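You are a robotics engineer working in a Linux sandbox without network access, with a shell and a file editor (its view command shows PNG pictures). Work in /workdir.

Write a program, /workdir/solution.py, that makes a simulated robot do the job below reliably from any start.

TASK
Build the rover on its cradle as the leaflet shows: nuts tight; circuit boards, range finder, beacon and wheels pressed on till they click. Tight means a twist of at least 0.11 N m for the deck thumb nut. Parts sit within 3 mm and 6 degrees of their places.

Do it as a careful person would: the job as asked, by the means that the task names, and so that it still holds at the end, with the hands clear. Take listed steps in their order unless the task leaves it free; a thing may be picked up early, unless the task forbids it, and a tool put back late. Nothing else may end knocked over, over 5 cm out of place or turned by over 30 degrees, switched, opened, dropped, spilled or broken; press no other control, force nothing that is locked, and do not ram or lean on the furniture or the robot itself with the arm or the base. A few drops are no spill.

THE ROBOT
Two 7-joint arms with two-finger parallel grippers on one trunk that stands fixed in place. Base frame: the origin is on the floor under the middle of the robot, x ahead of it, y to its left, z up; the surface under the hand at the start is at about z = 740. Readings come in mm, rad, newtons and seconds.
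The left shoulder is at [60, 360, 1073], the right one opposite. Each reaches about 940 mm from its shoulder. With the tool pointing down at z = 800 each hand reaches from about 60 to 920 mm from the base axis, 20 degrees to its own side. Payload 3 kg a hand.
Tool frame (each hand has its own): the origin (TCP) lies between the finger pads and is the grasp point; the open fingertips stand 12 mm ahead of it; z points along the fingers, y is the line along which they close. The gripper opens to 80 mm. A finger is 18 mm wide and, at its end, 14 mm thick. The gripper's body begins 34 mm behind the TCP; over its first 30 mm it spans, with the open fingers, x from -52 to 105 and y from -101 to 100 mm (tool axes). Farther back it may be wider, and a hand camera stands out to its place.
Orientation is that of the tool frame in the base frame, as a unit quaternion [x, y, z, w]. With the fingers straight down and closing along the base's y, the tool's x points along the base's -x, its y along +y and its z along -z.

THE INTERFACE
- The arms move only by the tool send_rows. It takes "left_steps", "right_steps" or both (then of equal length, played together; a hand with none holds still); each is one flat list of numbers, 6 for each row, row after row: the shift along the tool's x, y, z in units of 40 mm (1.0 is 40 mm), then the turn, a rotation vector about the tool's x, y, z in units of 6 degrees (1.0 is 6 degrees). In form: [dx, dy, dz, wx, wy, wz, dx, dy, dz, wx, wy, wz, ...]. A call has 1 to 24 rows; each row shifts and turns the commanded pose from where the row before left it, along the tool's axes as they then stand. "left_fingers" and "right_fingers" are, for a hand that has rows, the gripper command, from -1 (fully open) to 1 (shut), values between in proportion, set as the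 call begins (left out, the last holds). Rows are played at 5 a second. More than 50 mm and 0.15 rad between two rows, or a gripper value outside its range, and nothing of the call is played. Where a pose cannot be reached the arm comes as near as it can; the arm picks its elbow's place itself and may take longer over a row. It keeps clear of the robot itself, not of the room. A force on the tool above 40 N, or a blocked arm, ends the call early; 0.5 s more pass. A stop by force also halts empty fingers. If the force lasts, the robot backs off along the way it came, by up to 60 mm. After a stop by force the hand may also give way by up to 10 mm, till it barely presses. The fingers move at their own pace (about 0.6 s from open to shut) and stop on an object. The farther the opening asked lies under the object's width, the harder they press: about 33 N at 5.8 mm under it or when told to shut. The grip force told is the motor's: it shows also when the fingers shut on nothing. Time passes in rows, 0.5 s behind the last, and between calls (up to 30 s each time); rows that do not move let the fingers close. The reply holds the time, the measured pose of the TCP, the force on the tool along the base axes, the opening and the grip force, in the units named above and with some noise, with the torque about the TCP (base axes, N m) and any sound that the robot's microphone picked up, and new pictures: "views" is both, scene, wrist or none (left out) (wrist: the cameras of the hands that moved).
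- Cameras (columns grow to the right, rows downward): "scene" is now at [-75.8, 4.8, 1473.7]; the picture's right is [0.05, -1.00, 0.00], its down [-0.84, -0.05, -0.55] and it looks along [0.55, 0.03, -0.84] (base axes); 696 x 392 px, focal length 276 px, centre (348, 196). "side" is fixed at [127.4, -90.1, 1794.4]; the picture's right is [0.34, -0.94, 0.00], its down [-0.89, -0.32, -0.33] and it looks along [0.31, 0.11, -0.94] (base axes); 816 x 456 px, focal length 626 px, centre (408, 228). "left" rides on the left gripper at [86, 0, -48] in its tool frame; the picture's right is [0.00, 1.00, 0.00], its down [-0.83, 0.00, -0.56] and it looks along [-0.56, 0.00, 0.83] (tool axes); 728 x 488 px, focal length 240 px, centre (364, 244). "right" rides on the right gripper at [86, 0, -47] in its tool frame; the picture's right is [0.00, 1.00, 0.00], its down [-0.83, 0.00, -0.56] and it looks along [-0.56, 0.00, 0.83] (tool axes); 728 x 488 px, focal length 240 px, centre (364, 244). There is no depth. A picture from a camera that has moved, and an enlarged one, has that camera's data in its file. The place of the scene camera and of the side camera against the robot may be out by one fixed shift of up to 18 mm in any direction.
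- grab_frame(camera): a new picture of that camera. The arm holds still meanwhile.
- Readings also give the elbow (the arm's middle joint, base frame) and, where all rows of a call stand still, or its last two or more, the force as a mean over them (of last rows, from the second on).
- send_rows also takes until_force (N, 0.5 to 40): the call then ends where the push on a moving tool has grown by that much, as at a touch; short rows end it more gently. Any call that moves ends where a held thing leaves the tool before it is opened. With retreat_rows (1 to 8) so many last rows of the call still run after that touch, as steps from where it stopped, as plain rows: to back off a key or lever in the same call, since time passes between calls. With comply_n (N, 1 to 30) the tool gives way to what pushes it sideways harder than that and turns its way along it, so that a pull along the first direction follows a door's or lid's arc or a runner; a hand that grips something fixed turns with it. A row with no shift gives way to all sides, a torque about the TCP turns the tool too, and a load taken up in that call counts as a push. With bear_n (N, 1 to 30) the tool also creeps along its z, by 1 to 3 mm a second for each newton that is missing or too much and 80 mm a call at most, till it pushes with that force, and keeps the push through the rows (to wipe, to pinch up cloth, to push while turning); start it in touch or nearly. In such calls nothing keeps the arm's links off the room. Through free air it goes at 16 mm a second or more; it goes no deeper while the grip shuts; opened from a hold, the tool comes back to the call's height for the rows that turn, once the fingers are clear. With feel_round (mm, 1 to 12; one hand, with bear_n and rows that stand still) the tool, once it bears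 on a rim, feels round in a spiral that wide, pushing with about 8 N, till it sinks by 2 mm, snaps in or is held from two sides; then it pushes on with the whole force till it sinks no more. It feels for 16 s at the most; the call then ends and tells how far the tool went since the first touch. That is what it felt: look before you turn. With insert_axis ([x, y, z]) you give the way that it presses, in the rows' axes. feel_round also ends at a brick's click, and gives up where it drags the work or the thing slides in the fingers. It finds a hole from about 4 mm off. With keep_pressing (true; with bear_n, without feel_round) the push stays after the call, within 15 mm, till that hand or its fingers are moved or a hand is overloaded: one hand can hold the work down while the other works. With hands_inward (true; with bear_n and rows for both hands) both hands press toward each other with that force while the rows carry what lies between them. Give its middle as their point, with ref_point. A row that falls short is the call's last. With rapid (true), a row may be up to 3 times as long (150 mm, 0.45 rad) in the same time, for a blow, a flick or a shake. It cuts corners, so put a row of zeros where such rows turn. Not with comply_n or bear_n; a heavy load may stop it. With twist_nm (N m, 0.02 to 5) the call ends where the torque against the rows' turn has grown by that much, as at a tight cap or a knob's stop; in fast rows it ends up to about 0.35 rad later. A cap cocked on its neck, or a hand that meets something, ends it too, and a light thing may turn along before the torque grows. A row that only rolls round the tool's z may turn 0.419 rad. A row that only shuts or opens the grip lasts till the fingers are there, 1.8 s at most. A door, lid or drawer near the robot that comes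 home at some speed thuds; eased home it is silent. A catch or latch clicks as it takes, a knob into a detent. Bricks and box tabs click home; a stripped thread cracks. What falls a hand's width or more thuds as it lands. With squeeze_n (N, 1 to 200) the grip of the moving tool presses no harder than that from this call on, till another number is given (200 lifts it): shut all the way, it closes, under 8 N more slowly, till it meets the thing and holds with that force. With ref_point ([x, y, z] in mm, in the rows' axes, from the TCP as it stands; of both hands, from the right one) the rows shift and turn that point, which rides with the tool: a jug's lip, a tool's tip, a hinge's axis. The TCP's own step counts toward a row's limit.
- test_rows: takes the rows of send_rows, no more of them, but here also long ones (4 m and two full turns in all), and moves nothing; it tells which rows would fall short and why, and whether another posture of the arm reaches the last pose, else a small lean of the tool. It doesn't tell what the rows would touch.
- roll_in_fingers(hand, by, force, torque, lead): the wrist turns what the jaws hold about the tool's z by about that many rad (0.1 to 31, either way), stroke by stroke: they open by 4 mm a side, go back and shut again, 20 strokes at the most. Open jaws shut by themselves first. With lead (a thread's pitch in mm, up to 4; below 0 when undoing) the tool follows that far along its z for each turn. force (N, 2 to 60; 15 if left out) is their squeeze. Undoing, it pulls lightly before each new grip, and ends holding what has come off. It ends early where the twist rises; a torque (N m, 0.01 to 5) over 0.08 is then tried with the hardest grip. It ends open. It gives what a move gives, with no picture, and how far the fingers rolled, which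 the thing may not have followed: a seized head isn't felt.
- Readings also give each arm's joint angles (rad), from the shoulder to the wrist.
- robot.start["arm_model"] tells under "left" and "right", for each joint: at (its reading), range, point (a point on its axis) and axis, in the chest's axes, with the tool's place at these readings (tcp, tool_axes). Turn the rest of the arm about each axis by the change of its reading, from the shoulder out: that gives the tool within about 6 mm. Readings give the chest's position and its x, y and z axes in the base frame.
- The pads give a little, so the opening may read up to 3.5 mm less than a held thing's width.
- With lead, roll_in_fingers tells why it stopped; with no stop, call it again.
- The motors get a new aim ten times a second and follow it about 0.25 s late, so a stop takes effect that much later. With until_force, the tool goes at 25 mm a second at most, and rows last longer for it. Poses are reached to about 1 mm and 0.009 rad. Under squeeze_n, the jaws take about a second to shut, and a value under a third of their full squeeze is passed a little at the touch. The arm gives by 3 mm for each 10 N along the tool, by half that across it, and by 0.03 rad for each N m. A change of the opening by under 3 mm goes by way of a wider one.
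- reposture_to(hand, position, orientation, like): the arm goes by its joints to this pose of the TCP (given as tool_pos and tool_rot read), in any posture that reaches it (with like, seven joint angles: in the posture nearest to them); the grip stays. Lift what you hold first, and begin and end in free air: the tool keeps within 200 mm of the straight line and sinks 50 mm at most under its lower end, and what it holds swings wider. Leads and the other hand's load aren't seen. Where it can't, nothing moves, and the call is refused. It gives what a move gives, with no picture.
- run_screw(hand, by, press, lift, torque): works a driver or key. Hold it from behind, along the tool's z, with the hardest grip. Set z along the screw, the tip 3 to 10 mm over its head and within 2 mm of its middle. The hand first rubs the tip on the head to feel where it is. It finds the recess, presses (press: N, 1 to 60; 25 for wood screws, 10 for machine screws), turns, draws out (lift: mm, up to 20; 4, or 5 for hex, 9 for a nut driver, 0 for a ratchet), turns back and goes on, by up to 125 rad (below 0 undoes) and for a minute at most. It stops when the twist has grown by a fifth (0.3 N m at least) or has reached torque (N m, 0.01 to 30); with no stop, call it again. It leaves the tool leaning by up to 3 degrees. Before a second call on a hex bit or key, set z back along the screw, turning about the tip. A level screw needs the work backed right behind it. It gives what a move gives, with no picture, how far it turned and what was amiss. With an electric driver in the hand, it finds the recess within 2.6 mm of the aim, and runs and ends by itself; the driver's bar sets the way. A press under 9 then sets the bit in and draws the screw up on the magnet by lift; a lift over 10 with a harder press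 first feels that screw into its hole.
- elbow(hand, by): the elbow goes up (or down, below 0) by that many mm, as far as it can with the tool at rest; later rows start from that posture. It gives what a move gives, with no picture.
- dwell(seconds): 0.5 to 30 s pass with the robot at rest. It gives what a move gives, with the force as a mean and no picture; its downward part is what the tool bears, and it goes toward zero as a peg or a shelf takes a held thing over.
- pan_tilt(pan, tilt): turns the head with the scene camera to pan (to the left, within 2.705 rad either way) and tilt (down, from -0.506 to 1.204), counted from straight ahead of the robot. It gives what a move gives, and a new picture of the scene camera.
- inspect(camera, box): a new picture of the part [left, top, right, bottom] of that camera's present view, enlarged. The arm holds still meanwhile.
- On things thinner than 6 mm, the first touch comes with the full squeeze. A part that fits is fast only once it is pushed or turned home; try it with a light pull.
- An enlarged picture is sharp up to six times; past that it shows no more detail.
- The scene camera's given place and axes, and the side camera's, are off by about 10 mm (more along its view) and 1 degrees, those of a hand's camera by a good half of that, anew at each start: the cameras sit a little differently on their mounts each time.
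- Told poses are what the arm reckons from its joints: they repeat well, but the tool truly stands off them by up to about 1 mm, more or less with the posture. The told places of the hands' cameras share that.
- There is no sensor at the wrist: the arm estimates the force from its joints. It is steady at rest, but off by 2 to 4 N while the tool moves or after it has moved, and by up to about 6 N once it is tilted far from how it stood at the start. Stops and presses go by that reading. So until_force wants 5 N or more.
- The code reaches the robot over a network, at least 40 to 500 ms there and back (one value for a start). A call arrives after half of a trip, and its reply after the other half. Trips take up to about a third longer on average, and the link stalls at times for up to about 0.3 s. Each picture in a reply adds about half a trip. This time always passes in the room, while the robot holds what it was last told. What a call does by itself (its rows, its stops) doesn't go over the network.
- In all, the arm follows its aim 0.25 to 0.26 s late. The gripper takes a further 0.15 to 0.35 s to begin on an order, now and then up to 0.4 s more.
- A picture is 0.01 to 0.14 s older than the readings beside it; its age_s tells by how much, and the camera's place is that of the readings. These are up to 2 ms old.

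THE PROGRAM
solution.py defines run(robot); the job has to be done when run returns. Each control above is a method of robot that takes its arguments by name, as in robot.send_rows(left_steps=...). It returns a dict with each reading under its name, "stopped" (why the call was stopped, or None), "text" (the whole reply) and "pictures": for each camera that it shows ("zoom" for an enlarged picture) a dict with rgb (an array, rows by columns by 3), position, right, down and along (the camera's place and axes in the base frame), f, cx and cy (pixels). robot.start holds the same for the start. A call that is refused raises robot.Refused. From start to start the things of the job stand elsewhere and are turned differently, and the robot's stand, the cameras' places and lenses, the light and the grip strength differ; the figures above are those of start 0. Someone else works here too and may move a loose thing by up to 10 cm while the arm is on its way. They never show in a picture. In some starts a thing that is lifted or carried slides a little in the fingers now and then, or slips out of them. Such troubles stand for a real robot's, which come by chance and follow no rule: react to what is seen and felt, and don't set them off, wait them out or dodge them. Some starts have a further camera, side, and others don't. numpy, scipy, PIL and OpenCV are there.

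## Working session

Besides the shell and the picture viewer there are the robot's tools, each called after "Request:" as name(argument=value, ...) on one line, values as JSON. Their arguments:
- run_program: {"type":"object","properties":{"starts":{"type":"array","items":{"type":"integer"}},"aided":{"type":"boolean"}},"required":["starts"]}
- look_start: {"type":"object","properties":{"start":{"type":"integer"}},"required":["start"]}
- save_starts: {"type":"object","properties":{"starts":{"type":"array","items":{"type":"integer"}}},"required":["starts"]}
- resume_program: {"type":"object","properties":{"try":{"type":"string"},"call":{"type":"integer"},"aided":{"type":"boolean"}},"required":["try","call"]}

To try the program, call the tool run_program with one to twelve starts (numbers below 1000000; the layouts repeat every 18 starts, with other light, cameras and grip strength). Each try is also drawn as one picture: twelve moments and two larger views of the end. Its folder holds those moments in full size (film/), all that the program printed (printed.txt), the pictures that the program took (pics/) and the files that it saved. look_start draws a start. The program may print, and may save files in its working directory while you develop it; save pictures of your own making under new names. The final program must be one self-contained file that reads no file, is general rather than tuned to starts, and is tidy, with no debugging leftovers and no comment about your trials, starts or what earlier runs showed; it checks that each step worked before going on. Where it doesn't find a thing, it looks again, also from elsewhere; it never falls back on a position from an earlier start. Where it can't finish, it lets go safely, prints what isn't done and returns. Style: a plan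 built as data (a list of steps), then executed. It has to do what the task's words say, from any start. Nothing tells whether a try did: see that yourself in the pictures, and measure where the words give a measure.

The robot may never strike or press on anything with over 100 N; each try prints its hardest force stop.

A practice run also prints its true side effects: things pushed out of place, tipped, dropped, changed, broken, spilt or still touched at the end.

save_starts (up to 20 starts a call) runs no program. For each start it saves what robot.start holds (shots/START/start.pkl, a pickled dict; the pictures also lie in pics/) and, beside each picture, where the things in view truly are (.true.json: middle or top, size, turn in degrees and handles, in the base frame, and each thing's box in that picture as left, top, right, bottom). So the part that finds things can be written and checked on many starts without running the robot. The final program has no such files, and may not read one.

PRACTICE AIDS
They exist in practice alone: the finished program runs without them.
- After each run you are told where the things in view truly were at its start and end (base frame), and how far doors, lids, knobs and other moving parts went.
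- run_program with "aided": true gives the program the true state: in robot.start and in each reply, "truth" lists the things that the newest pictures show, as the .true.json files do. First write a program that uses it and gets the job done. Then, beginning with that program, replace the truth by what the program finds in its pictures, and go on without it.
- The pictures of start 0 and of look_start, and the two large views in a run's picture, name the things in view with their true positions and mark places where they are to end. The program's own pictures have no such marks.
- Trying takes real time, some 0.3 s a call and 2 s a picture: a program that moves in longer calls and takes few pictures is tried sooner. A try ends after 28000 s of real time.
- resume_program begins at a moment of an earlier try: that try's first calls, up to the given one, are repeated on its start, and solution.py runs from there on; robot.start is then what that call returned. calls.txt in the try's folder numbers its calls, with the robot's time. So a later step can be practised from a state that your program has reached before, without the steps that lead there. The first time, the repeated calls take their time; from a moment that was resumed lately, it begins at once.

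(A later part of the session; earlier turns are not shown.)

```bash
cd /workdir && cat src/a_geom.py src/b_view.py
```

```text
import contextlib
import itertools

import cv2
import numpy as np
from scipy.spatial.transform import Rotation

cv2.setNumThreads(1)

# ----------------------------------------------------------------------------
# Frames and solids (mm and degrees; a pose is a 4 x 4 matrix)
# ----------------------------------------------------------------------------

X, Y, Z = np.eye(3)
inverse = np.linalg.inv
MATERIALS = ["wood", "mat", "black", "yellow", "orange", "red", "green", "blue", "white", "shade", "metal", "hole"]
MAT, WHITE, SHADE, METAL = (MATERIALS.index(name) for name in ("mat", "white", "shade", "metal"))


def frame(place=(0, 0, 0), axes=np.eye(3)):
    pose = np.eye(4)
    pose[:3, :3], pose[:3, 3] = axes, place
    return pose


def shift(x=0.0, y=0.0, z=0.0):
    return frame((x, y, z))


def turn(axis, degrees):
    return frame(axes=Rotation.from_rotvec(np.radians(degrees) * np.asarray(axis, float)).as_matrix())


def moved(pose, points):
    return np.asarray(points) @ pose[:3, :3].T + pose[:3, 3]


def carried(poses, points):
    """The points as each of many poses moves them."""
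    return points @ poses[:, :3, :3].transpose(0, 2, 1) + poses[:, None, :3, 3]


def nudged(pose, twist):
    """The pose shifted by twist[:3] and turned about its own origin by twist[3:] (rad)."""
    return frame(pose[:3, 3] + twist[:3], Rotation.from_rotvec(twist[3:]).as_matrix() @ pose[:3, :3])


def twist_between(a, b):
    return np.r_[b[:3, 3] - a[:3, 3], Rotation.from_matrix(b[:3, :3] @ a[:3, :3].T).as_rotvec()]


def gap(a, b):
    """Distance and angle between two poses."""
    twist = twist_between(a, b)
    return np.linalg.norm(twist[:3]), np.degrees(np.linalg.norm(twist[3:]))


def tilt(pose):
    """How far the pose's z axis leans from the vertical, up or down."""
    return np.degrees(np.arccos(np.minimum(np.abs(pose[..., 2, 2]), 1)))


def unit(v):
    return v / np.maximum(np.linalg.norm(v, axis=-1, keepdims=True), 1e-9)


def lattice(xs, ys):
    return np.stack(np.meshgrid(xs, ys), -1)


def loft(material, rings, axis):
    """A convex solid through rings given as (outline, height along the axis)."""
    points = np.array([np.c_[outline, np.full(len(outline), height)] for outline, height in rings], float)
    return material, np.roll(points, axis + 1, axis=2)


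def block(material, x, y, z, axis=2, radius=0.0, bevel=0.0):
    """A box between the given limits, rounded about one axis and bevelled at that axis's ends."""
    (a0, a1), (b0, b1), (low, high) = np.roll([sorted(x), sorted(y), sorted(z)], -axis - 1, axis=0)

    def outline(inset):
        r = max(radius - inset, 0.05) if radius else 0
        k = inset + r
        corners = [(a1 - k, b1 - k), (a0 + k, b1 - k), (a0 + k, b0 + k), (a1 - k, b0 + k)]
        steps = np.linspace(0, 90, 5 if radius > 2.5 else 2) if radius else [0]
        return [(a + r * np.cos(t), b + r * np.sin(t))
                for i, (a, b) in enumerate(corners) for t in np.radians(90 * i + np.array(steps))]

    levels = [(bevel, low), (0, low + bevel), (0, high - bevel), (bevel, high)] if bevel else [(0, low), (0, high)]
    return loft(material, [(outline(inset), height) for inset, height in levels], axis)


def rod(material, centre, profile, axis=2, sides=24):
    """A turned solid; the profile lists (height, radius) with rising height."""
    t = np.arange(sides) * 2 * np.pi / sides
    circle = np.c_[np.cos(t), np.sin(t)]
    return loft(material, [(np.add(centre, r * circle), height) for height, r in profile], axis)


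def placed(pose, solids):
    return [(material, moved(pose, rings)) for material, rings in solids]


class Shape:
    """A union of convex solids, with what is needed to cast rays at it and to find its edges."""

    def __init__(self, solids):
        self.solids = solids
        normals, offsets, materials, ends, faces, self.first = [], [], [], [], [], []
        for material, rings in solids:
            m, n, _ = rings.shape
            ahead = np.roll(rings, -1, axis=1)
            sides = unit(np.cross(ahead[:-1] - rings[:-1], rings[1:] - rings[:-1])).reshape(-1, 3)
            up = unit(np.cross(rings[0], ahead[0]).sum(0))
            normal = np.vstack([sides, -up, up])
            base = len(materials)
            self.first.append(base)
            normals.append(normal)
            offsets.append((rings.reshape(-1, 3) @ normal.T).max(0))
            materials += [MATERIALS.index(material)] * len(normal)
            band = base + np.arange((m - 1) * n).reshape(m - 1, n)
            stack = np.vstack([np.full(n, base + len(sides)), band, np.full(n, base + len(sides) + 1)])
            ends += [np.stack([rings, ahead], 2).reshape(-1, 2, 3), np.stack([rings[:-1], rings[1:]], 2).reshape(-1, 2, 3)]
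            faces += [np.stack([stack[:-1], stack[1:]], 2).reshape(-1, 2),
                      np.stack([np.roll(band, 1, axis=1), band], 2).reshape(-1, 2)]
        self.normals, self.offsets = np.vstack(normals), np.concatenate(offsets)
        self.materials, self.ends, self.faces = np.array(materials), np.vstack(ends), np.vstack(faces)
        self.sharp = (self.normals[self.faces[:, 0]] * self.normals[self.faces[:, 1]]).sum(1) < 0.85
        self.spans = list(zip(self.first, self.first[1:] + [len(materials)]))
        self.hulls = [rings.reshape(-1, 3) for _, rings in solids]
        self.corners = np.vstack(self.hulls)
        self.low, self.high = self.corners.min(0), self.corners.max(0)
        self.middle, self.radius = (self.low + self.high) / 2, np.linalg.norm(self.high - self.low) / 2
        self.centres = np.array([hull.mean(0) for hull in self.hulls])
        self.radii = np.array([np.linalg.norm(hull - hull.mean(0), axis=1).max() for hull in self.hulls])

    def cast(self, origin, rays):
        """For unit rays from one origin: the distance to the first face hit, and that face (-1: none)."""
        depth, face = np.full(len(rays), np.inf), np.full(len(rays), -1)
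        toward = self.centres - origin
        passing = (toward @ rays.T).clip(0) ** 2 >= ((toward ** 2).sum(1) - self.radii ** 2)[:, None]
        for solid in np.flatnonzero(passing.any(1)):
            (a, b), near = self.spans[solid], np.flatnonzero(passing[solid])
            slope = rays[near] @ self.normals[a:b].T
            slope[np.abs(slope) < 1e-9] = 1e-9
            t = (self.offsets[a:b] - self.normals[a:b] @ origin) / slope
            enter = np.where(slope < 0, t, -np.inf)
            which = enter.argmax(1)
            enter = enter[np.arange(len(near)), which]
            hit = (enter > 0) & (enter < np.where(slope > 0, t, np.inf).min(1)) & (enter < depth[near])
            depth[near[hit]], face[near[hit]] = enter[hit], a + which[hit]
        return depth, face

    def looks(self, faces, pose):
        """The material that each face shows (-1: no face). White counts as shade unless it faces up."""
        material = np.where(faces >= 0, self.materials[faces], -1)
        return np.where((material == WHITE) & (self.normals[faces] @ pose[2, :3] < 0.5), SHADE, material)

    def distance(self, points):
        """Roughly how far each point lies outside the shape (below zero: inside)."""
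        return np.maximum.reduceat(points @ self.normals.T - self.offsets, self.first, axis=1).min(1)

    def skin(self, spacing):
        """Points spread over the surface, edges and corners included."""
        found = []
        for _, rings in self.solids:
            middles = rings.mean(1, keepdims=True) + np.zeros_like(rings)
            mesh = np.concatenate([middles[:1], rings, middles[-1:]])
            mesh = np.concatenate([mesh, mesh[:, :1]], 1)
            for axis in (0, 1):
                lengths = np.linalg.norm(np.diff(mesh, axis=axis), axis=2).max(1 - axis)
                at = np.concatenate([i + np.arange(0, 1, spacing / max(d, spacing)) for i, d in enumerate(lengths)])
                at = np.r_[at, len(lengths)]
                mesh = np.apply_along_axis(lambda line: np.interp(at, np.arange(len(line)), line), axis, mesh)
            found.append(mesh.reshape(-1, 3))
        points = np.vstack(found)
        points = points[np.argsort(-np.linalg.norm(points - self.middle, axis=1))]
        return points[np.unique(np.round(points / spacing * 1.3), axis=0, return_index=True)[1]]

    def outline(self, eye, spacing):
        """Points along the silhouettes and creases as seen from the eye, with the edges' directions."""
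        front = (self.normals @ eye > self.offsets)[self.faces]
        ends = self.ends[(front[:, 0] != front[:, 1]) | (front[:, 0] & self.sharp)]
        step = ends[:, 1] - ends[:, 0]
        length = np.linalg.norm(np.cross(step, unit(ends[:, 0] - eye)), axis=1) + 1e-9
        total = np.cumsum(length)
        at = np.arange(spacing / 2, total[-1], max(spacing, total[-1] / 1500))
        i = np.searchsorted(total, at)
        return ends[i, 1] - step[i] * ((total[i] - at) / length[i])[:, None], unit(step[i])


# ----------------------------------------------------------------------------
# Pictures and the fitting of shapes to them
# ----------------------------------------------------------------------------

# For each material: the scatter of its hue, and its colours from shade to glare. Wood and mat lead with their usual one.
PALETTE = {
    "wood": (0.025, [(145, 115, 74), (205, 166, 110), (105, 82, 50), (72, 55, 33), (60, 41, 20), (42, 31, 17)]),
    "mat": (0.018, [(55, 72, 80), (84, 106, 116), (38, 50, 55), (24, 32, 35)]),
    "black": (0.035, [(11, 12, 11), (16, 13, 9), (29, 23, 14), (31, 29, 26), (41, 35, 27), (56, 53, 49)]),
    "yellow": (0.056, [(68, 45, 7), (73, 51, 16), (83, 54, 4), (154, 112, 15), (165, 122, 31), (172, 134, 50)]),
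    "orange": (0.04, [(152, 61, 12), (149, 63, 20), (157, 70, 31), (149, 72, 40), (155, 83, 57), (167, 105, 81), (88, 36, 10)]),
    "red": (0.048, [(71, 22, 16), (103, 22, 16), (97, 26, 20), (114, 44, 38), (114, 59, 53), (134, 95, 86)]),
    "green": (0.06, [(42, 69, 25), (53, 67, 28), (40, 85, 33), (39, 100, 38), (81, 114, 65)]),
    "blue": (0.05, [(22, 35, 49), (38, 43, 51), (18, 52, 75), (27, 52, 71), (36, 67, 106), (56, 79, 111), (75, 90, 109)]),
    "white": (0.03, [(160, 152, 131), (164, 161, 152), (225, 216, 192)]),
    "shade": (0.024, [(62, 60, 53), (84, 68, 46), (99, 84, 62), (101, 92, 76)]),
    "metal": (0.05, [(45, 42, 36), (81, 80, 74), (106, 84, 55), (125, 112, 87), (203, 196, 177)])}
TO_HUES = np.array([[1 / 3, 1, 0], [1 / 3, -1, -1], [1 / 3, 0, 1]], np.float32)


def tone(rgb):
    return np.log(np.asarray(rgb, np.float32) + 20)


def sample(image, pixels):
    maps = np.asarray(pixels, np.float32).reshape(len(pixels), -1, 2)
    values = cv2.remap(image, maps, None, cv2.INTER_LINEAR, borderMode=cv2.BORDER_REPLICATE)
    return values.reshape(np.shape(pixels)[:-1] + image.shape[2:])


class View:
    """One picture of a hand's camera."""

    def __init__(self, picture, tool, mount, opening):
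        self.tool, self.camera, self.opening = tool, tool @ mount, opening
        self.hand = [(PALM, tool)] + [(FINGER, tool @ pose) for pose in finger_poses(opening)]
        self.hiders, self.table = self.hand, None
        self.f, self.centre = picture["f"], np.array([picture["cx"], picture["cy"]]) - 0.5
        self.rgb, self.size = picture["rgb"], np.array(picture["rgb"].shape[1::-1])
        self.tones = cv2.GaussianBlur(tone(self.rgb), (0, 0), 0.9)
        self.grain = 1.5 * np.median(np.abs(np.diff(self.tones[::7], axis=1))) + 0.002

    def project(self, points):
        local = moved(inverse(self.camera), points)
        return self.centre + self.f * local[..., :2] / np.maximum(local[..., 2:], 1.0)

    def rays(self, pixels):
        flat = (np.asarray(pixels, float) - self.centre) / self.f
        return unit(np.concatenate([flat, np.ones_like(flat[..., :1])], -1)) @ self.camera[:3, :3].T

    def at_height(self, pixels, z):
        rays, eye = self.rays(pixels), self.camera[:3, 3]
        return eye + rays * (z - eye[2]) / np.minimum(rays[..., 2:], -0.02)

    def inside(self, pixels, margin=0):
        return ((pixels >= margin) & (pixels <= self.size - 1 - margin)).all(-1)

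    def pixel_size(self, points):
        return moved(inverse(self.camera), points)[..., 2].clip(50).mean() / self.f

    def cast(self, shape, pose, pixels):
        return shape.cast(moved(inverse(pose), self.camera[:3, 3]), self.rays(pixels) @ pose[:3, :3])

    def free_depth(self, pixels):
        """How far each pixel's ray goes before something other than the sought thing stops it."""
        eye, rays, depth = self.camera[:3, 3], self.rays(pixels), np.full(len(pixels), np.inf)
        for shape, pose in self.hiders:
            toward = moved(pose, shape.middle) - eye
            if (rays @ toward).max(initial=0) ** 2 >= toward @ toward - shape.radius ** 2:
                depth = np.minimum(depth, shape.cast(moved(inverse(pose), eye), rays @ pose[:3, :3])[0])
        return depth

    def covered(self):
        """The pixels that the hand and the known things take up."""
        mask = np.zeros(self.size[::-1], np.uint8)
        for shape, pose in self.hiders:
            for hull in shape.hulls:
                pixels = self.project(moved(pose, hull)).clip(-9000, 9000).astype(np.int32)
                if (moved(inverse(self.camera) @ pose, hull)[:, 2] > 1).any():
                    cv2.fillConvexPoly(mask, cv2.convexHull(pixels), 1)
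        return cv2.dilate(mask, np.ones((5, 5), np.uint8))

    def sort_colours(self, ground, light):
        """Judges the light by the wood and mat among the ground points, then rates each colour in the picture."""
        pixels = self.project(ground)
        pixels = pixels[self.inside(pixels)][:30000]
        usual = tone([PALETTE[name][1][0] for name in ("wood", "mat")])
        lights = (sample(self.tones, pixels)[:, None] - usual).reshape(-1, 3) if len(pixels) else np.zeros((0, 3))
        for tolerance in (0.15, 0.08, 0.05):
            alike = lights[np.linalg.norm((lights - light) @ TO_HUES[:, 1:], axis=1) < tolerance]
            if len(alike) > 0.05 * len(pixels):
                light = np.median(alike @ TO_HUES, axis=0) @ np.linalg.inv(TO_HUES)
        levels = ((cv2.GaussianBlur(self.tones, (0, 0), 0.8) - tone(0)) / 0.025).astype(np.int32)
        codes = (levels[..., 0] << 14) + (levels[..., 1] << 7) + levels[..., 2]
        present = np.bincount(codes.ravel()) > 0
        self.codes = (np.cumsum(present, dtype=np.int32) - 1)[codes]
        hues = ((((np.flatnonzero(present)[:, None] >> [14, 7, 0]) & 127) + 0.5) * 0.025 + tone(0)) @ TO_HUES
        density = []
        for scatter, colours in PALETTE.values():
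            scatter = np.hypot(scatter, 0.015 + self.grain)
            apart = (hues[:, None] - np.minimum(tone(colours) + light, tone(255)) @ TO_HUES) / [0.22, scatter, scatter]
            density.append((1 + (apart ** 2).sum(2).min(1) / 8) ** -5.5 * (0.04 / scatter) ** 2)
        density = np.array(density)
        rivalry = np.where(np.arange(len(density)) <= MAT, 2.0, 0.3)[:, None] * density
        rivals = np.array([np.delete(rivalry, [i, METAL], 0).max(0) for i in range(len(density))])
        self.table = np.vstack([density / (density + rivals + 0.002), np.full(len(hues), 0.5)]).T.astype(np.float32)
        self.table[:, SHADE] = self.table[:, [WHITE, SHADE]].max(1)
        self.table[:, METAL] = 0.6 * (density[METAL] / (density[METAL] + 0.01)) * (1 - 0.5 * self.table[:, :2].max(1))
        return light

    def likeness(self, pixels, material=slice(None)):
        """From 0 to 1: how much the pixels look like a material, or like each."""
        x, y = np.moveaxis(np.round(pixels).clip(0, self.size - 1).astype(int), -1, 0)
        return self.table[self.codes[y, x], material]


def doubt(across, up, tilt, yaw, axes=np.eye(3)):
    """The covariance of a pose that is known to within so many mm and degrees; across and tilt may be pairs."""
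    spread = np.kron(np.eye(2), axes) * np.r_[np.ones(2) * across, up, np.radians(np.r_[np.ones(2) * tilt, yaw])]
    return spread @ spread.T


class Edges:
    """The visible edge points of a shape in a view, each with the picture's edges found beside it."""

    def __init__(self, view, shape, pose, reach):
        self.view = view
        eye = view.camera[:3, 3]
        scale = view.pixel_size(moved(pose, shape.corners))
        points, along = shape.outline(moved(inverse(pose), eye), 4 * scale)
        world = moved(pose, points)
        pixels = view.project(world)
        world, along, pixels = (values[view.inside(pixels, 3)] for values in (world, along, pixels))
        across = unit(view.project(world + 0.1 * along @ pose[:3, :3].T) - pixels)[:, ::-1] * [1, -1]
        distance = np.linalg.norm(world - eye, axis=1)
        (depth_a, face_a), (depth_b, face_b) = (view.cast(shape, pose, pixels + s * across) for s in (-0.8, 0.8))
        kinds = shape.looks(np.c_[face_a, face_b], pose)
        creased = (shape.normals[face_a] * shape.normals[face_b]).sum(1) < 0.9
        keep = np.maximum(depth_a, depth_b) > distance - 0.4 - 3 * scale
        keep &= np.where((kinds < 0).any(1), (kinds >= 0).any(1), creased | (shape.materials[face_a] != shape.materials[face_b]))
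        for s in (-1, 1):
            keep[keep] = view.free_depth(pixels[keep] + s * across[keep] * (2 + 0.3 / scale)) > distance[keep] - 1.5
        self.points, self.across, self.kinds, self.count = world[keep], across[keep], kinds[keep], keep.sum()
        if self.count:
            local = moved(inverse(view.camera), self.points)
            self.scale = local[:, 2:] / view.f
            direction = np.c_[self.across, -(self.across * local[:, :2]).sum(1) / local[:, 2]] @ view.camera[:3, :3].T
            self.slopes = np.c_[direction, np.cross(self.points - pose[:3, 3], direction)]
            self.noise = (0.05 + 0.5 * scale) ** 2 * (1 + self.count / 60)
            self.bias = doubt(0.1, 0.1, 0.1, 0.1)
            self.bias[:3, :3] += np.outer(pose[:3, 3] - eye, pose[:3, 3] - eye) * (0.15 / shape.radius) ** 2
            self.search(pixels[keep], max(reach / scale, 4.0))

    def search(self, pixels, reach):
        """Keeps the four likeliest edges on the line across each point."""
        view, across = self.view, self.across
        steps = np.arange(-np.ceil(reach) - 2, np.ceil(reach) + 3)
        line = pixels[:, None] + steps[:, None] * across[:, None]
        aside = (across[:, ::-1] * [1, -1])[:, None]
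        tones = sum(sample(view.tones, line + k * aside) for k in (-2, 0, 2)) / 3
        slope = np.linalg.norm(tones[:, 2:] - tones[:, :-2], axis=2) / 2
        before, here, after = slope[:, :-2], slope[:, 1:-1], slope[:, 2:]
        peak = (here > before) & (here >= after)
        offsets = steps[2:-2] + np.where(peak, 0.5 * (after - before) / np.maximum(2 * here - before - after, 1e-6), 0)
        strength = (here - 1.5 * view.grain).clip(0)
        strength = peak * strength / (strength + 0.03) * view.inside(line[:, 2:-2], 2)
        strength *= np.minimum(1, 1.5 * here / cv2.dilate(here, np.ones((1, 9), np.uint8)).clip(1e-6))
        if view.table is not None:
            strength *= self.colour_support(line[:, 2:-2])
        best = np.argsort(-strength * np.exp(-0.5 * (offsets / reach) ** 2), axis=1)[:, :4]
        self.strength = np.take_along_axis(strength, best, 1)
        self.offsets = np.take_along_axis(offsets, best, 1) * self.scale

    def colour_support(self, line):
        """How well the colours on both sides of each place on the lines suit the expected materials."""
        support = np.ones(line.shape[:2])
        for side, sign in enumerate((-1, 1)):
            own, other = self.kinds[:, [side]], self.kinds[:, [1 - side]]
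            pixels = line + sign * 3 * self.across[:, None]
            support *= np.where(own >= 0, np.minimum(1, 0.25 + 1.5 * self.view.likeness(pixels, own)),
                                1 - 0.6 * self.view.likeness(pixels, other) * (other < METAL))
        return support

    def match(self, twists, spread):
        """For each twist of the pose and each point: the miss in mm that is left, and how well it is borne out."""
        miss = self.offsets - (twists @ self.slopes.T)[..., None]
        share = self.strength * np.exp(-0.5 * (miss / np.maximum(spread, 0.9 * self.scale)) ** 2)
        total = share.sum(2)
        return (share * miss).sum(2) / (total + 1e-9), total / (total + 0.25)


def fit(sights, pose, covariance, reach, expected=None):
    """Draws the pose to where the shapes' edges are in the views; sights lists (view, shape).

    Each stage halves the reach, and follows several first guesses side by side.
    Gives the pose and the share of the edges that the pictures bear out.
    """
    expected, prior, support = pose if expected is None else expected, inverse(covariance), 0.0
    around = np.radians(range(0, 360, 45))
    guesses = np.zeros((len(around) + 1, 6))
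    guesses[1:, :3] = np.c_[np.cos(around), np.sin(around)] @ sights[-1][0].camera[:3, :2].T
    for span in reach / 2 ** np.arange(np.ceil(np.log2(max(reach / 0.6, 1))) + 1):
        seen = [edges for edges in (Edges(view, shape, pose, span) for view, shape in sights) if edges.count > 5]
        if not seen:
            break
        twists, home = 0.6 * span * guesses, twist_between(pose, expected)
        for spread in span * np.array([0.5, 0.4, 0.3, 0.25, 0.2, 0.2]):
            information, pull = prior, ((home - twists) @ prior)[..., None]
            for edges in seen:
                miss, weight = edges.match(twists, spread)
                weighted = edges.slopes.T * weight[:, None] / edges.noise
                sure = weighted @ edges.slopes
                damping = inverse(np.eye(6) + sure @ edges.bias)
                information, pull = information + damping @ sure, pull + damping @ (weighted @ miss[..., None])
            twists = twists + np.linalg.solve(information, pull)[..., 0]
        supports = np.hstack([edges.match(twists, max(0.15 * span, 0.12))[1] for edges in seen]).mean(1)
        supports -= 0.01 * np.log1p(((twists - home) @ prior * (twists - home)).sum(1))
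        pose, support = nudged(pose, twists[supports.argmax()]), supports.max()
    return pose, support


def best_fit(sights, pose, covariance, reach, expected=None):
    """The best of several fits that set out from all round the pose."""
    expected = pose if expected is None else expected
    steps = np.vstack([np.zeros(3), np.eye(3), -np.eye(3)]) @ sights[-1][0].tool[:3, :3].T
    return max((fit(sights, shift(*0.8 * reach * step) @ pose, covariance, reach, expected) for step in steps),
               key=lambda result: result[1])


def belied(view, shape, pose):
    """Whether the view should show the shape at this pose, and does not."""
    edges = Edges(view, shape, pose, 1.0)
    return edges.count > 40 and edges.match(np.zeros((1, 6)), 0.3)[1].mean() < 0.25


def calibrate(views):
    """The camera's true mount, from pictures of the fingers at different openings with the arm at rest."""
    grid = np.arange(-18, 19, 2.0)
    offsets = np.array(list(itertools.product(grid, grid, grid)))
    pad = Shape(FINGER.solids[:1]).skin(4.0)
    greys, score = [cv2.GaussianBlur(view.tones.mean(2), (0, 0), 2) for view in views], 0
    for view, grey in zip(views, greys):
        view.hiders, view.camera = [], inverse(view.tool) @ view.camera
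        points = np.vstack([moved(pose, pad) for pose in finger_poses(view.opening)])
        darker = np.max(greys, axis=0) - grey
        score = score + sample(darker.clip(0, 0.5) - grey, view.project(points + offsets[:, None])).mean(1)
    sights = [(view, Shape([solid for pose in finger_poses(view.opening) for solid in placed(pose, FINGER.solids)]))
              for view in views]
    pose, support = fit(sights, shift(*offsets[score.argmax()]), doubt(8, 8, 1.5, 1.5), 4.0)
    return inverse(pose) @ views[0].camera, support
```

```bash
cd /workdir && cat src/c_parts.py; cat dev/hook.py; cat dev/build.sh; cat dev/lg.sh
```

```text
# ----------------------------------------------------------------------------
# The kit and the hand. Parts are drawn as they stand in the finished rover:
# x to its rear, z up, the origin in the middle of the underside.
# ----------------------------------------------------------------------------

SIDES = (1, -1)
POSTS = [(76, 40), (76, -40), (-76, 40), (-76, -40)]


def pocket(x, y, height):
    """The four chamfered walls of a pocket on the chassis."""
    (x0, x1), (y0, y1) = sorted(x), sorted(y)

    def ring(inset):
        return np.array([(x0 + inset, y0 + inset), (x1 - inset, y0 + inset),
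                         (x1 - inset, y1 - inset), (x0 + inset, y1 - inset)])

    return [loft("black", [([ring(0)[k - 1], ring(0)[k], ring(wall)[k], ring(wall)[k - 1]], z)
                           for wall, z in ((3, 0), (3, height - 2.5), (1.9, height))], 2) for k in range(4)]


def can(material, x, radius, half_width):
    """A length of the motor's round body with its two flats."""
    arc = np.linspace(-1, 1, 7) * np.arcsin(half_width / radius)
    outline = radius * np.array([(np.cos(t), np.sin(t)) for t in np.r_[arc + np.pi / 2, arc - np.pi / 2]])
    return loft(material, [(outline, end) for end in x], 0)


CHASSIS = Shape(
    [block("black", (-88, 88), (-53, 53), (-3.6, 0), radius=6.5)]
    + pocket((-59.5, -14.5), (-38.5, 38.5), 6)
    + [wall for s in SIDES for wall in pocket((-5.5, 66.5), (27 * s, 53 * s), 7)]
    + [rod("metal", post, [(0, 2.4), (28.7, 2.4), (31, 1.5)], sides=12) for post in POSTS])

BATTERY = Shape([
    block("blue", (-19, 19), (-35, 35), (0, 19), radius=4, bevel=2),
    block("white", (-13, 13), (-28, 28), (18.9, 19.05))])

MOTOR = Shape([
    block("yellow", (-4.5, 32), (-9.5, 9.5), (-11, 11), radius=1, bevel=0.9),
    can("yellow", (-12.5, -4), 11, 7.85), can("metal", (-27.6, -12.5), 10.5, 7.5), can("black", (-31.6, -27.6), 10.5, 7.5),
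    rod("white", (0, 20.5), [(9.5, 3.5), (15.5, 3.5)], axis=1, sides=16),
    rod("white", (0, 20.5), [(15.5, 2.7), (22.7, 2.7), (23.5, 2)], axis=1, sides=16)])

SPACER = Shape([
    rod("white", (0, 0), [(-11, 6), (11, 6)]),
    rod("hole", (0, 0), [(-11.03, 3.5), (11.03, 3.5)], sides=16)])

DECK = Shape(
    [block("orange", (-88, 88), (-53, 53), (0, 3), radius=6.3),
     block("black", (-24, 24), (-18, 18), (3, 13)),
     rod("black", (66, 0), [(3, 8), (11, 8)]),
     block("black", (-74, -58), (-8, 8), (3, 11))]
    + [rod("hole", post, [(2.9, 2.75), (3.02, 2.75)], sides=12) for post in POSTS])

NUT = Shape([
    rod("black", (0, 0), [(0, 6), (3, 6)]),
    rod("black", (0, 0), [(3, 9), (4, 9.7), (11, 9.7), (12, 9)]),
    rod("hole", (0, 0), [(-0.03, 2.8), (12.03, 2.8)], sides=16)])

CONTROLLER = Shape(
    [block("metal", (-35, 35), (-28, 28), (0, 7.6)),
     block("blue", (-34.2, 34.2), (-27, 27), (7.6, 9.3)),
     block("metal", (19.1, 35), (3.1, 14.8), (9.3, 16.7)),
     block("black", (21.5, 34.5), (-15.1, -7), (9.3, 16.8)),
     block("black", (-14, 9.8), (-8, 0), (9.3, 10.8))]
    + [block("black", (-25.9, 17.8), (22.2 * s, 26.6 * s), (9.3, 17.7)) for s in SIDES])

SHIELD = Shape(
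    [block("red", (-31, 31), (-27, 27), (6, 7.6)),
     block("green", (-29.7, -22.3), (-15.4, 15.4), (7.6, 16.8))]
    + [block("black", (-21, 21), (22.1 * s, 26.9 * s), (7.6, 16)) for s in SIDES]
    + [block("black", (-9.5, 9.5), (5.5 * s, 12.5 * s), (7.6, 9.2)) for s in SIDES])

FINDER = Shape(
    [block("blue", (-4, 4), (-4, 4), (0, 7)),
     block("blue", (-8, 8), (-10.8, 10.8), (7, 11)),
     block("blue", (4, 8), (-24, 24), (11, 41), axis=0, radius=0.6, bevel=0.5),
     block("black", (1, 2.5), (-22.6, 22.6), (18.8, 39.3))]
    + [rod("metal", (13 * s, 29), [(-11, 8), (1, 8)], axis=0) for s in SIDES]
    + [rod("black", (13 * s, 29), [(-11.05, 6.3), (-10, 6.3)], axis=0, sides=16) for s in SIDES])

BEACON = Shape([
    rod("black", (0, 0), [(0, 3), (8.2, 3)], sides=12),
    rod("black", (0, 0), [(8.2, 11), (13.7, 11)]),
    rod("green", (0, 0), [(13.7, 9.7)] + [(25.6 + 9.6 * np.sin(t), 9.8 * np.cos(t)) for t in np.radians(range(0, 81, 16))])])

WHEEL = Shape([
    rod("black", (0, 0), [(-9, 28.3), (-7.8, 29.6), (7.8, 29.6), (9, 28.3)], sides=32),
    rod("yellow", (0, 0), [(-9.05, 23), (9.05, 23)], sides=32)])

BOARD_TOP, MAT_TOP = -28.0, -36.0
TABLE = Shape([
    block("wood", (-200, 120), (-340, 340), (MAT_TOP, BOARD_TOP), radius=8),
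    block("mat", (-225, 320), (-690, 640), (MAT_TOP - 2, MAT_TOP))])
FIXTURES = Shape(placed(shift(z=BOARD_TOP), (
    [block("wood", (-161, -143), (35, 54), (0, 12)), rod("wood", (-152, -45), [(0, 9), (12, 9)], sides=12)]
    + [rod("wood", (-145, y), [(0, 2), (8, 2)], sides=8) for y in (162, 208, 254, 300)]
    + [block("wood", (x - 3, x + 3), (219, 305), (0, 10)) for x in (-40, 60)]
    + [block("wood", x, (53 * s, 57 * s), (0, 28)) for x in ((-35, -14), (4, 19)) for s in SIDES]
    + [block("wood", (-92, 92), (-42, 42), (0, 24.4))]
    + [block("wood", (42, 78), (150 * s + 9.5 * t, 150 * s + 13.5 * t), (0, 9.4)) for s in SIDES for t in SIDES]
    + [block("wood", (60 + 18 * t, 60 + 24 * t), (137 * s, 163 * s), (0, 5)) for s in SIDES for t in SIDES])))
LABEL = Shape([block("white", (-195.5, -179), (-330, -256), (BOARD_TOP - 2, BOARD_TOP - 1))])
CLOTHS = Shape([
    rod("shade", centre, [(MAT_TOP, radius), (MAT_TOP + 25, radius - 10), (MAT_TOP + 50, radius - 45)], sides=12)
    for centre, radius in (((140, 500), 108), ((340, 490), 115), ((180, -465), 88), ((155, -590), 100))])
ROOM = Shape([
    block("shade", (540, 640), (-850, 800), (MAT_TOP, 900)), block("shade", (-400, 640), (-850, -675), (MAT_TOP, 900)),
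    block("shade", (-240, 640), (640, 800), (MAT_TOP, 200)), block("wood", (-240, 640), (-850, 800), (-80, MAT_TOP))])
LEAFLET = Shape([loft("shade", [([(-x, -210), (x, -210), (x, 210), (-x, 210)], z) for x, z in ((151, 0), (1, 263))], 2)])


def finger_solids():
    pad = [(-4.7, -8.7), (9.2, -8.7), (11.4, -7.7), (12.4, -5.5), (12.4, 5.5), (11.4, 7.7), (9.2, 8.7), (-4.7, 8.7)]

    def section(half, y0, y1):
        return [(-half, y0), (half, y0), (half, y1), (-half, y1)]

    return [loft("black", [(pad, 0), (pad, 9.5)], 1),
            loft("metal", [(pad, 9.5), (pad, 14.4)], 1),
            loft("metal", [(section(10.5, 17.8, 25.3), -22.5), (section(8.7, 8.1, 15.8), -4.7)], 2),
            block("metal", (-10.5, 10.5), (11.6, 25.3), (-40, -22.5))]


FINGER = Shape(finger_solids())
PALM = Shape([loft("white", [([(-x, -103), (x, -103), (x, 103), (-x, 103)], z) for x, z in ((32, -112), (21, -36))], 2)])
HAND = Shape(
    PALM.solids
    + [block("black", (-52, -28), (-17, 17), (-84, -45)),
       block("black", (20, 80), (-6, 6), (-98, -68)),
       block("white", (-35, 75), (-100, 100), (-150, -108)),
       rod("white", (0, 0), [(-270, 55), (-112, 50)], sides=8)]
    + placed(shift(90, 0, -66) @ turn(Y, -34), [block("black", (-16, 16), (-16, 16), (-15, 15))]))
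MOUNT = frame((85.7, 0, -47.5), Rotation.from_euler("xyz", (-34.2, 0, 90), degrees=True).as_matrix())


def finger_poses(opening):
    return [turn(Z, angle) @ shift(y=opening / 2) for angle in (0, 180)]


# ============================ DEV HOOK ============================
import os, pickle, time, traceback, json
np.set_printoptions(precision=2, suppress=True, linewidth=200)
CFG = json.load(open('/workdir/dev/cfg.json'))
_LOG = open('log.txt', 'w'); _N = [0]; _T0 = time.time(); _B = [None]
def log(*a):
    print(*a, file=_LOG, flush=True)
def pstr(T): return f"{T[:3,3]} {Rotation.from_matrix(T[:3,:3]).as_euler('xyz',degrees=True).round(1)}"
def tstr(a, b):
    t = twist_between(a, b); return f"{t[:3]} {np.degrees(t[3:]).round(1)}"
_ROUTINE = ('clock', 'left', 'right', 'chest', 'head')
_call = Link.call
def call(self, control, **k):
    _N[0] += 1
    try: r = _call(self, control, **k)
    except Trouble as e:
        log(f'#{_N[0]} {control} REFUSED {e}'); raise
    if control in ('inspect', 'grab_frame'): return r
    h = k.get('hand') or ('left' if 'left_steps' in k else 'right')
    o = {a: (np.round(b, 2).tolist() if not isinstance(b, str) else b) for a, b in k.items() if not a.endswith('_steps') and a not in ('hand', 'like', 'orientation', 'position')}
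    extra = [l[:150] for l in r['text'].split('\n') if l.strip() and not l.startswith(_ROUTINE) and not l.startswith('stopped')]
    n = len(k.get(h + '_steps', [])) // 6
    log(f"#{_N[0]} {r['clock']:.0f}s {control[:6]} {h[0]} {n or ''} {o or ''} -> {r[h+'_tool_pos']} F{r[h+'_contact_force']} T{r[h+'_wrist_torque']} w{r[h+'_gripper_width']} g{r[h+'_grasp_force']}", *extra, *([f"STOP<{r['stopped'].split('; the commanded')[0].replace('stopped in ','')[:170]}>"] if r['stopped'] else []),
        *[f'KEY {a}' for a, b in r.items() if not a.startswith(_ROUTINE + ('stopped', 'the ')) and a not in ('text', 'stopped', 'pictures')])
    return r
Link.call = call
_glide = Arm.glide
def glide(self, pose, *a, **k):
    r = _glide(self, pose, *a, **k); log('      miss', tstr(pose, self.pose)); return r
Arm.glide = glide
_alook = Arm.look
_VIEWS = []
def alook(self, *a, **k):
    v = _alook(self, *a, **k); v.n = _N[0]; v.drawn = {}; _VIEWS.append(v)
    os.makedirs('my', exist_ok=True)
    pickle.dump(dict(f=v.f, cx=v.centre[0] + .5, cy=v.centre[1] + .5, tool=v.tool, opening=v.opening, arm=self.name, mount=self.mount, light=self.light, scene=_dump_scene()), open(f'my/{v.n:04d}.pkl', 'wb'))
    cv2.imwrite(f'my/{v.n:04d}.png', v.rgb[..., ::-1], [cv2.IMWRITE_PNG_COMPRESSION, 1])
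    return v
Arm.look = alook
def _flush():
    for v in _VIEWS: pickle.dump(v.drawn, open(f'my/{v.n:04d}.fit', 'wb'))
    _VIEWS.clear()
def _key(t):
    for n, x in _B[0].scene.rover.items():
        if x is t: return n
    return t.kind.name
_refit = Scene.refit
def refit(self, views, thing, *a, **k):
    p = thing.pose; s = _refit(self, views, thing, *a, **k)
    log(f'   refit {_key(thing)} v{[v.n for v in views]} s={s:.2f} d={tstr(p, thing.pose)}')
    for v in views: v.drawn[_key(thing)] = (thing.kind.name, thing.pose)
    return s
Scene.refit = refit
_rr = Scene.refit_rover
def rr(self, views, *a, **k):
    p = self.rover['chassis'].pose; s = _rr(self, views, *a, **k)
    log(f"   rover v{[v.n for v in views]} s={s:.2f} d={tstr(p, self.rover['chassis'].pose)} at {pstr(self.rover['chassis'].pose)}")
    for v in views:
        for n, t in self.rover.items(): v.drawn[n] = (t.kind.name, t.pose)
    return s
Scene.refit_rover = rr
_spot = Scene.spot
def spot(self, views, kind, *a, **k):
    f = _spot(self, views, kind, *a, **k)
    log(f'   spot {kind.name} v{[v.n for v in views][:2]}', *[f'| {m:.2f} {pstr(p)}' for m, p in f])
    for v in views:
        for i, (m, p) in enumerate(f): v.drawn[f'{kind.name}{i}'] = (kind.name, p)
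    return f
Scene.spot = spot
_plan = Builder.plan
def plan(self, step, thing):
    t = time.process_time(); m = _plan(self, step, thing)
    if not m: log('   plan NONE', thing.kind.name, pstr(thing.pose)); return m
    log(f'   plan {m.arm.name} {thing.kind.name} direct={m.direct} w={m.width} take {pstr(m.start @ m.grip)} leave {pstr(m.goal @ m.grip)} q={m.goal_joints} {time.process_time()-t:.1f}s')
    return m
Builder.plan = plan
_short = Builder.short; _S = [0]
def short(self, step):
    s = _short(self, step); (s != _S[0]) and log(f'   short {s:.2f} off {tstr(self.tool_at(step, s), self.move.arm.pose)}'); _S[0] = s; return s
Builder.short = short
_tinit = Trouble.__init__
def tinit(self, *a):
    log('   !! TROUBLE', *a); print(_N[0], str(a[0])[-48:], end='; '); _tinit(self, *a)
Trouble.__init__ = tinit
def _dump_scene():
    s = _B[0] and _B[0].scene
    return s and dict(bench=s.bench, leaflet=s.leaflet, rover={n: (t.kind.name, t.pose) for n, t in s.rover.items()}, loose=[(t.kind.name, t.pose) for t in s.loose])
def _load_scene(d):
    s = Scene(d['bench']); s.leaflet = d['leaflet']; K = dict(KINDS, chassis=FRAME)
    s.rover = {n: Thing(K[k], frame(p[:3, 3], Rotation.from_matrix(p[:3, :3]).as_matrix())) for n, (k, p) in d['rover'].items()}; s.loose = [Thing(K[k], p) for k, p in d['loose']]
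    return s
_fit_part = Builder.fit_part
def fit_part(self, step):
    if step.name in self.scene.rover or any(w in step.name for w in CFG.get('skip', ())): return
    _flush()
    log(f'=== {step.name} after call {_N[0]} real {time.time()-_T0:.0f}s cpu {time.process_time():.0f}s')
    st = dict(self.link.readings); st['pictures'] = {a.name: a.lens for a in self.arms}
    pickle.dump(dict(scene=_dump_scene(), start=st, arms=[(a.mount, a.light) for a in self.arms]), open(f'state_{_N[0]}.pkl', 'wb'))
    if step.name == CFG.get('stop'): raise SystemError('stop')
    _fit_part(self, step)
    if step.name in self.scene.rover:
        p = self.scene.rover[step.name].pose; log('   SEATED', tstr(step.kind.aligned(self.seat(step), p), p))
Builder.fit_part = fit_part
_binit = Builder.__init__
def binit(self, robot):
    _B[0] = self
    if robot.start['clock'] < 1: return _binit(self, robot)
    d = pickle.load(open(f"/workdir/runs/{CFG['try']}/state_{CFG.get('state', CFG['call'])}.pkl", 'rb')); _N[0] = CFG['call']
    now = dict(robot.start); robot.start = d['start']; _binit(self, robot)
    self.link.readings.update({k: v for k, v in now.items() if k != 'pictures'})
    self.scene = _load_scene(d['scene'])
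    for a, (m, l) in zip(self.arms, d['arms']): a.mount, a.light = m, l
    self.find_bench = lambda: None
    first = self.survey
    def survey(*a, **k): self.survey = first
    self.survey = survey
Builder.__init__ = binit
_run = run
def run(robot):
    try:
        if CFG.get('exp'): exec(open('/workdir/dev/' + CFG['exp']).read(), dict(globals(), b=Builder(robot), robot=robot))
        else: _run(robot)
    except Exception as e:
        log(traceback.format_exc()); print('EXC', repr(e)[:80], 'call', _N[0])
    _flush(); log(f'=== end real {time.time()-_T0:.0f}s cpu {time.process_time():.0f}s')
#!/bin/bash
# usage: build.sh [final | JSON]
cd /workdir
if [ "$1" = final ]; then cat src/[a-z]_*.py > solution.py; else echo "${1:-{\}}" > dev/cfg.json; cat src/[a-z]_*.py dev/hook.py > solution.py; fi
python3 -m py_compile solution.py && rm -rf __pycache__
#!/bin/bash
# usage: lg.sh RUN [from-pattern [to-pattern]]
f=$(ls -d /workdir/runs/$1* | tail -1)/log.txt
if [ -n "$2" ]; then sed -n "/$2/,/${3:-=== end}/p" $f; else cat $f; fi | grep -v "miss\|repost.*g[0-9.]*$" | sed 's/ T\[[^]]*\]//; s/  */ /g; s/\[ /[/g' | cut -c1-${W:-260}
```

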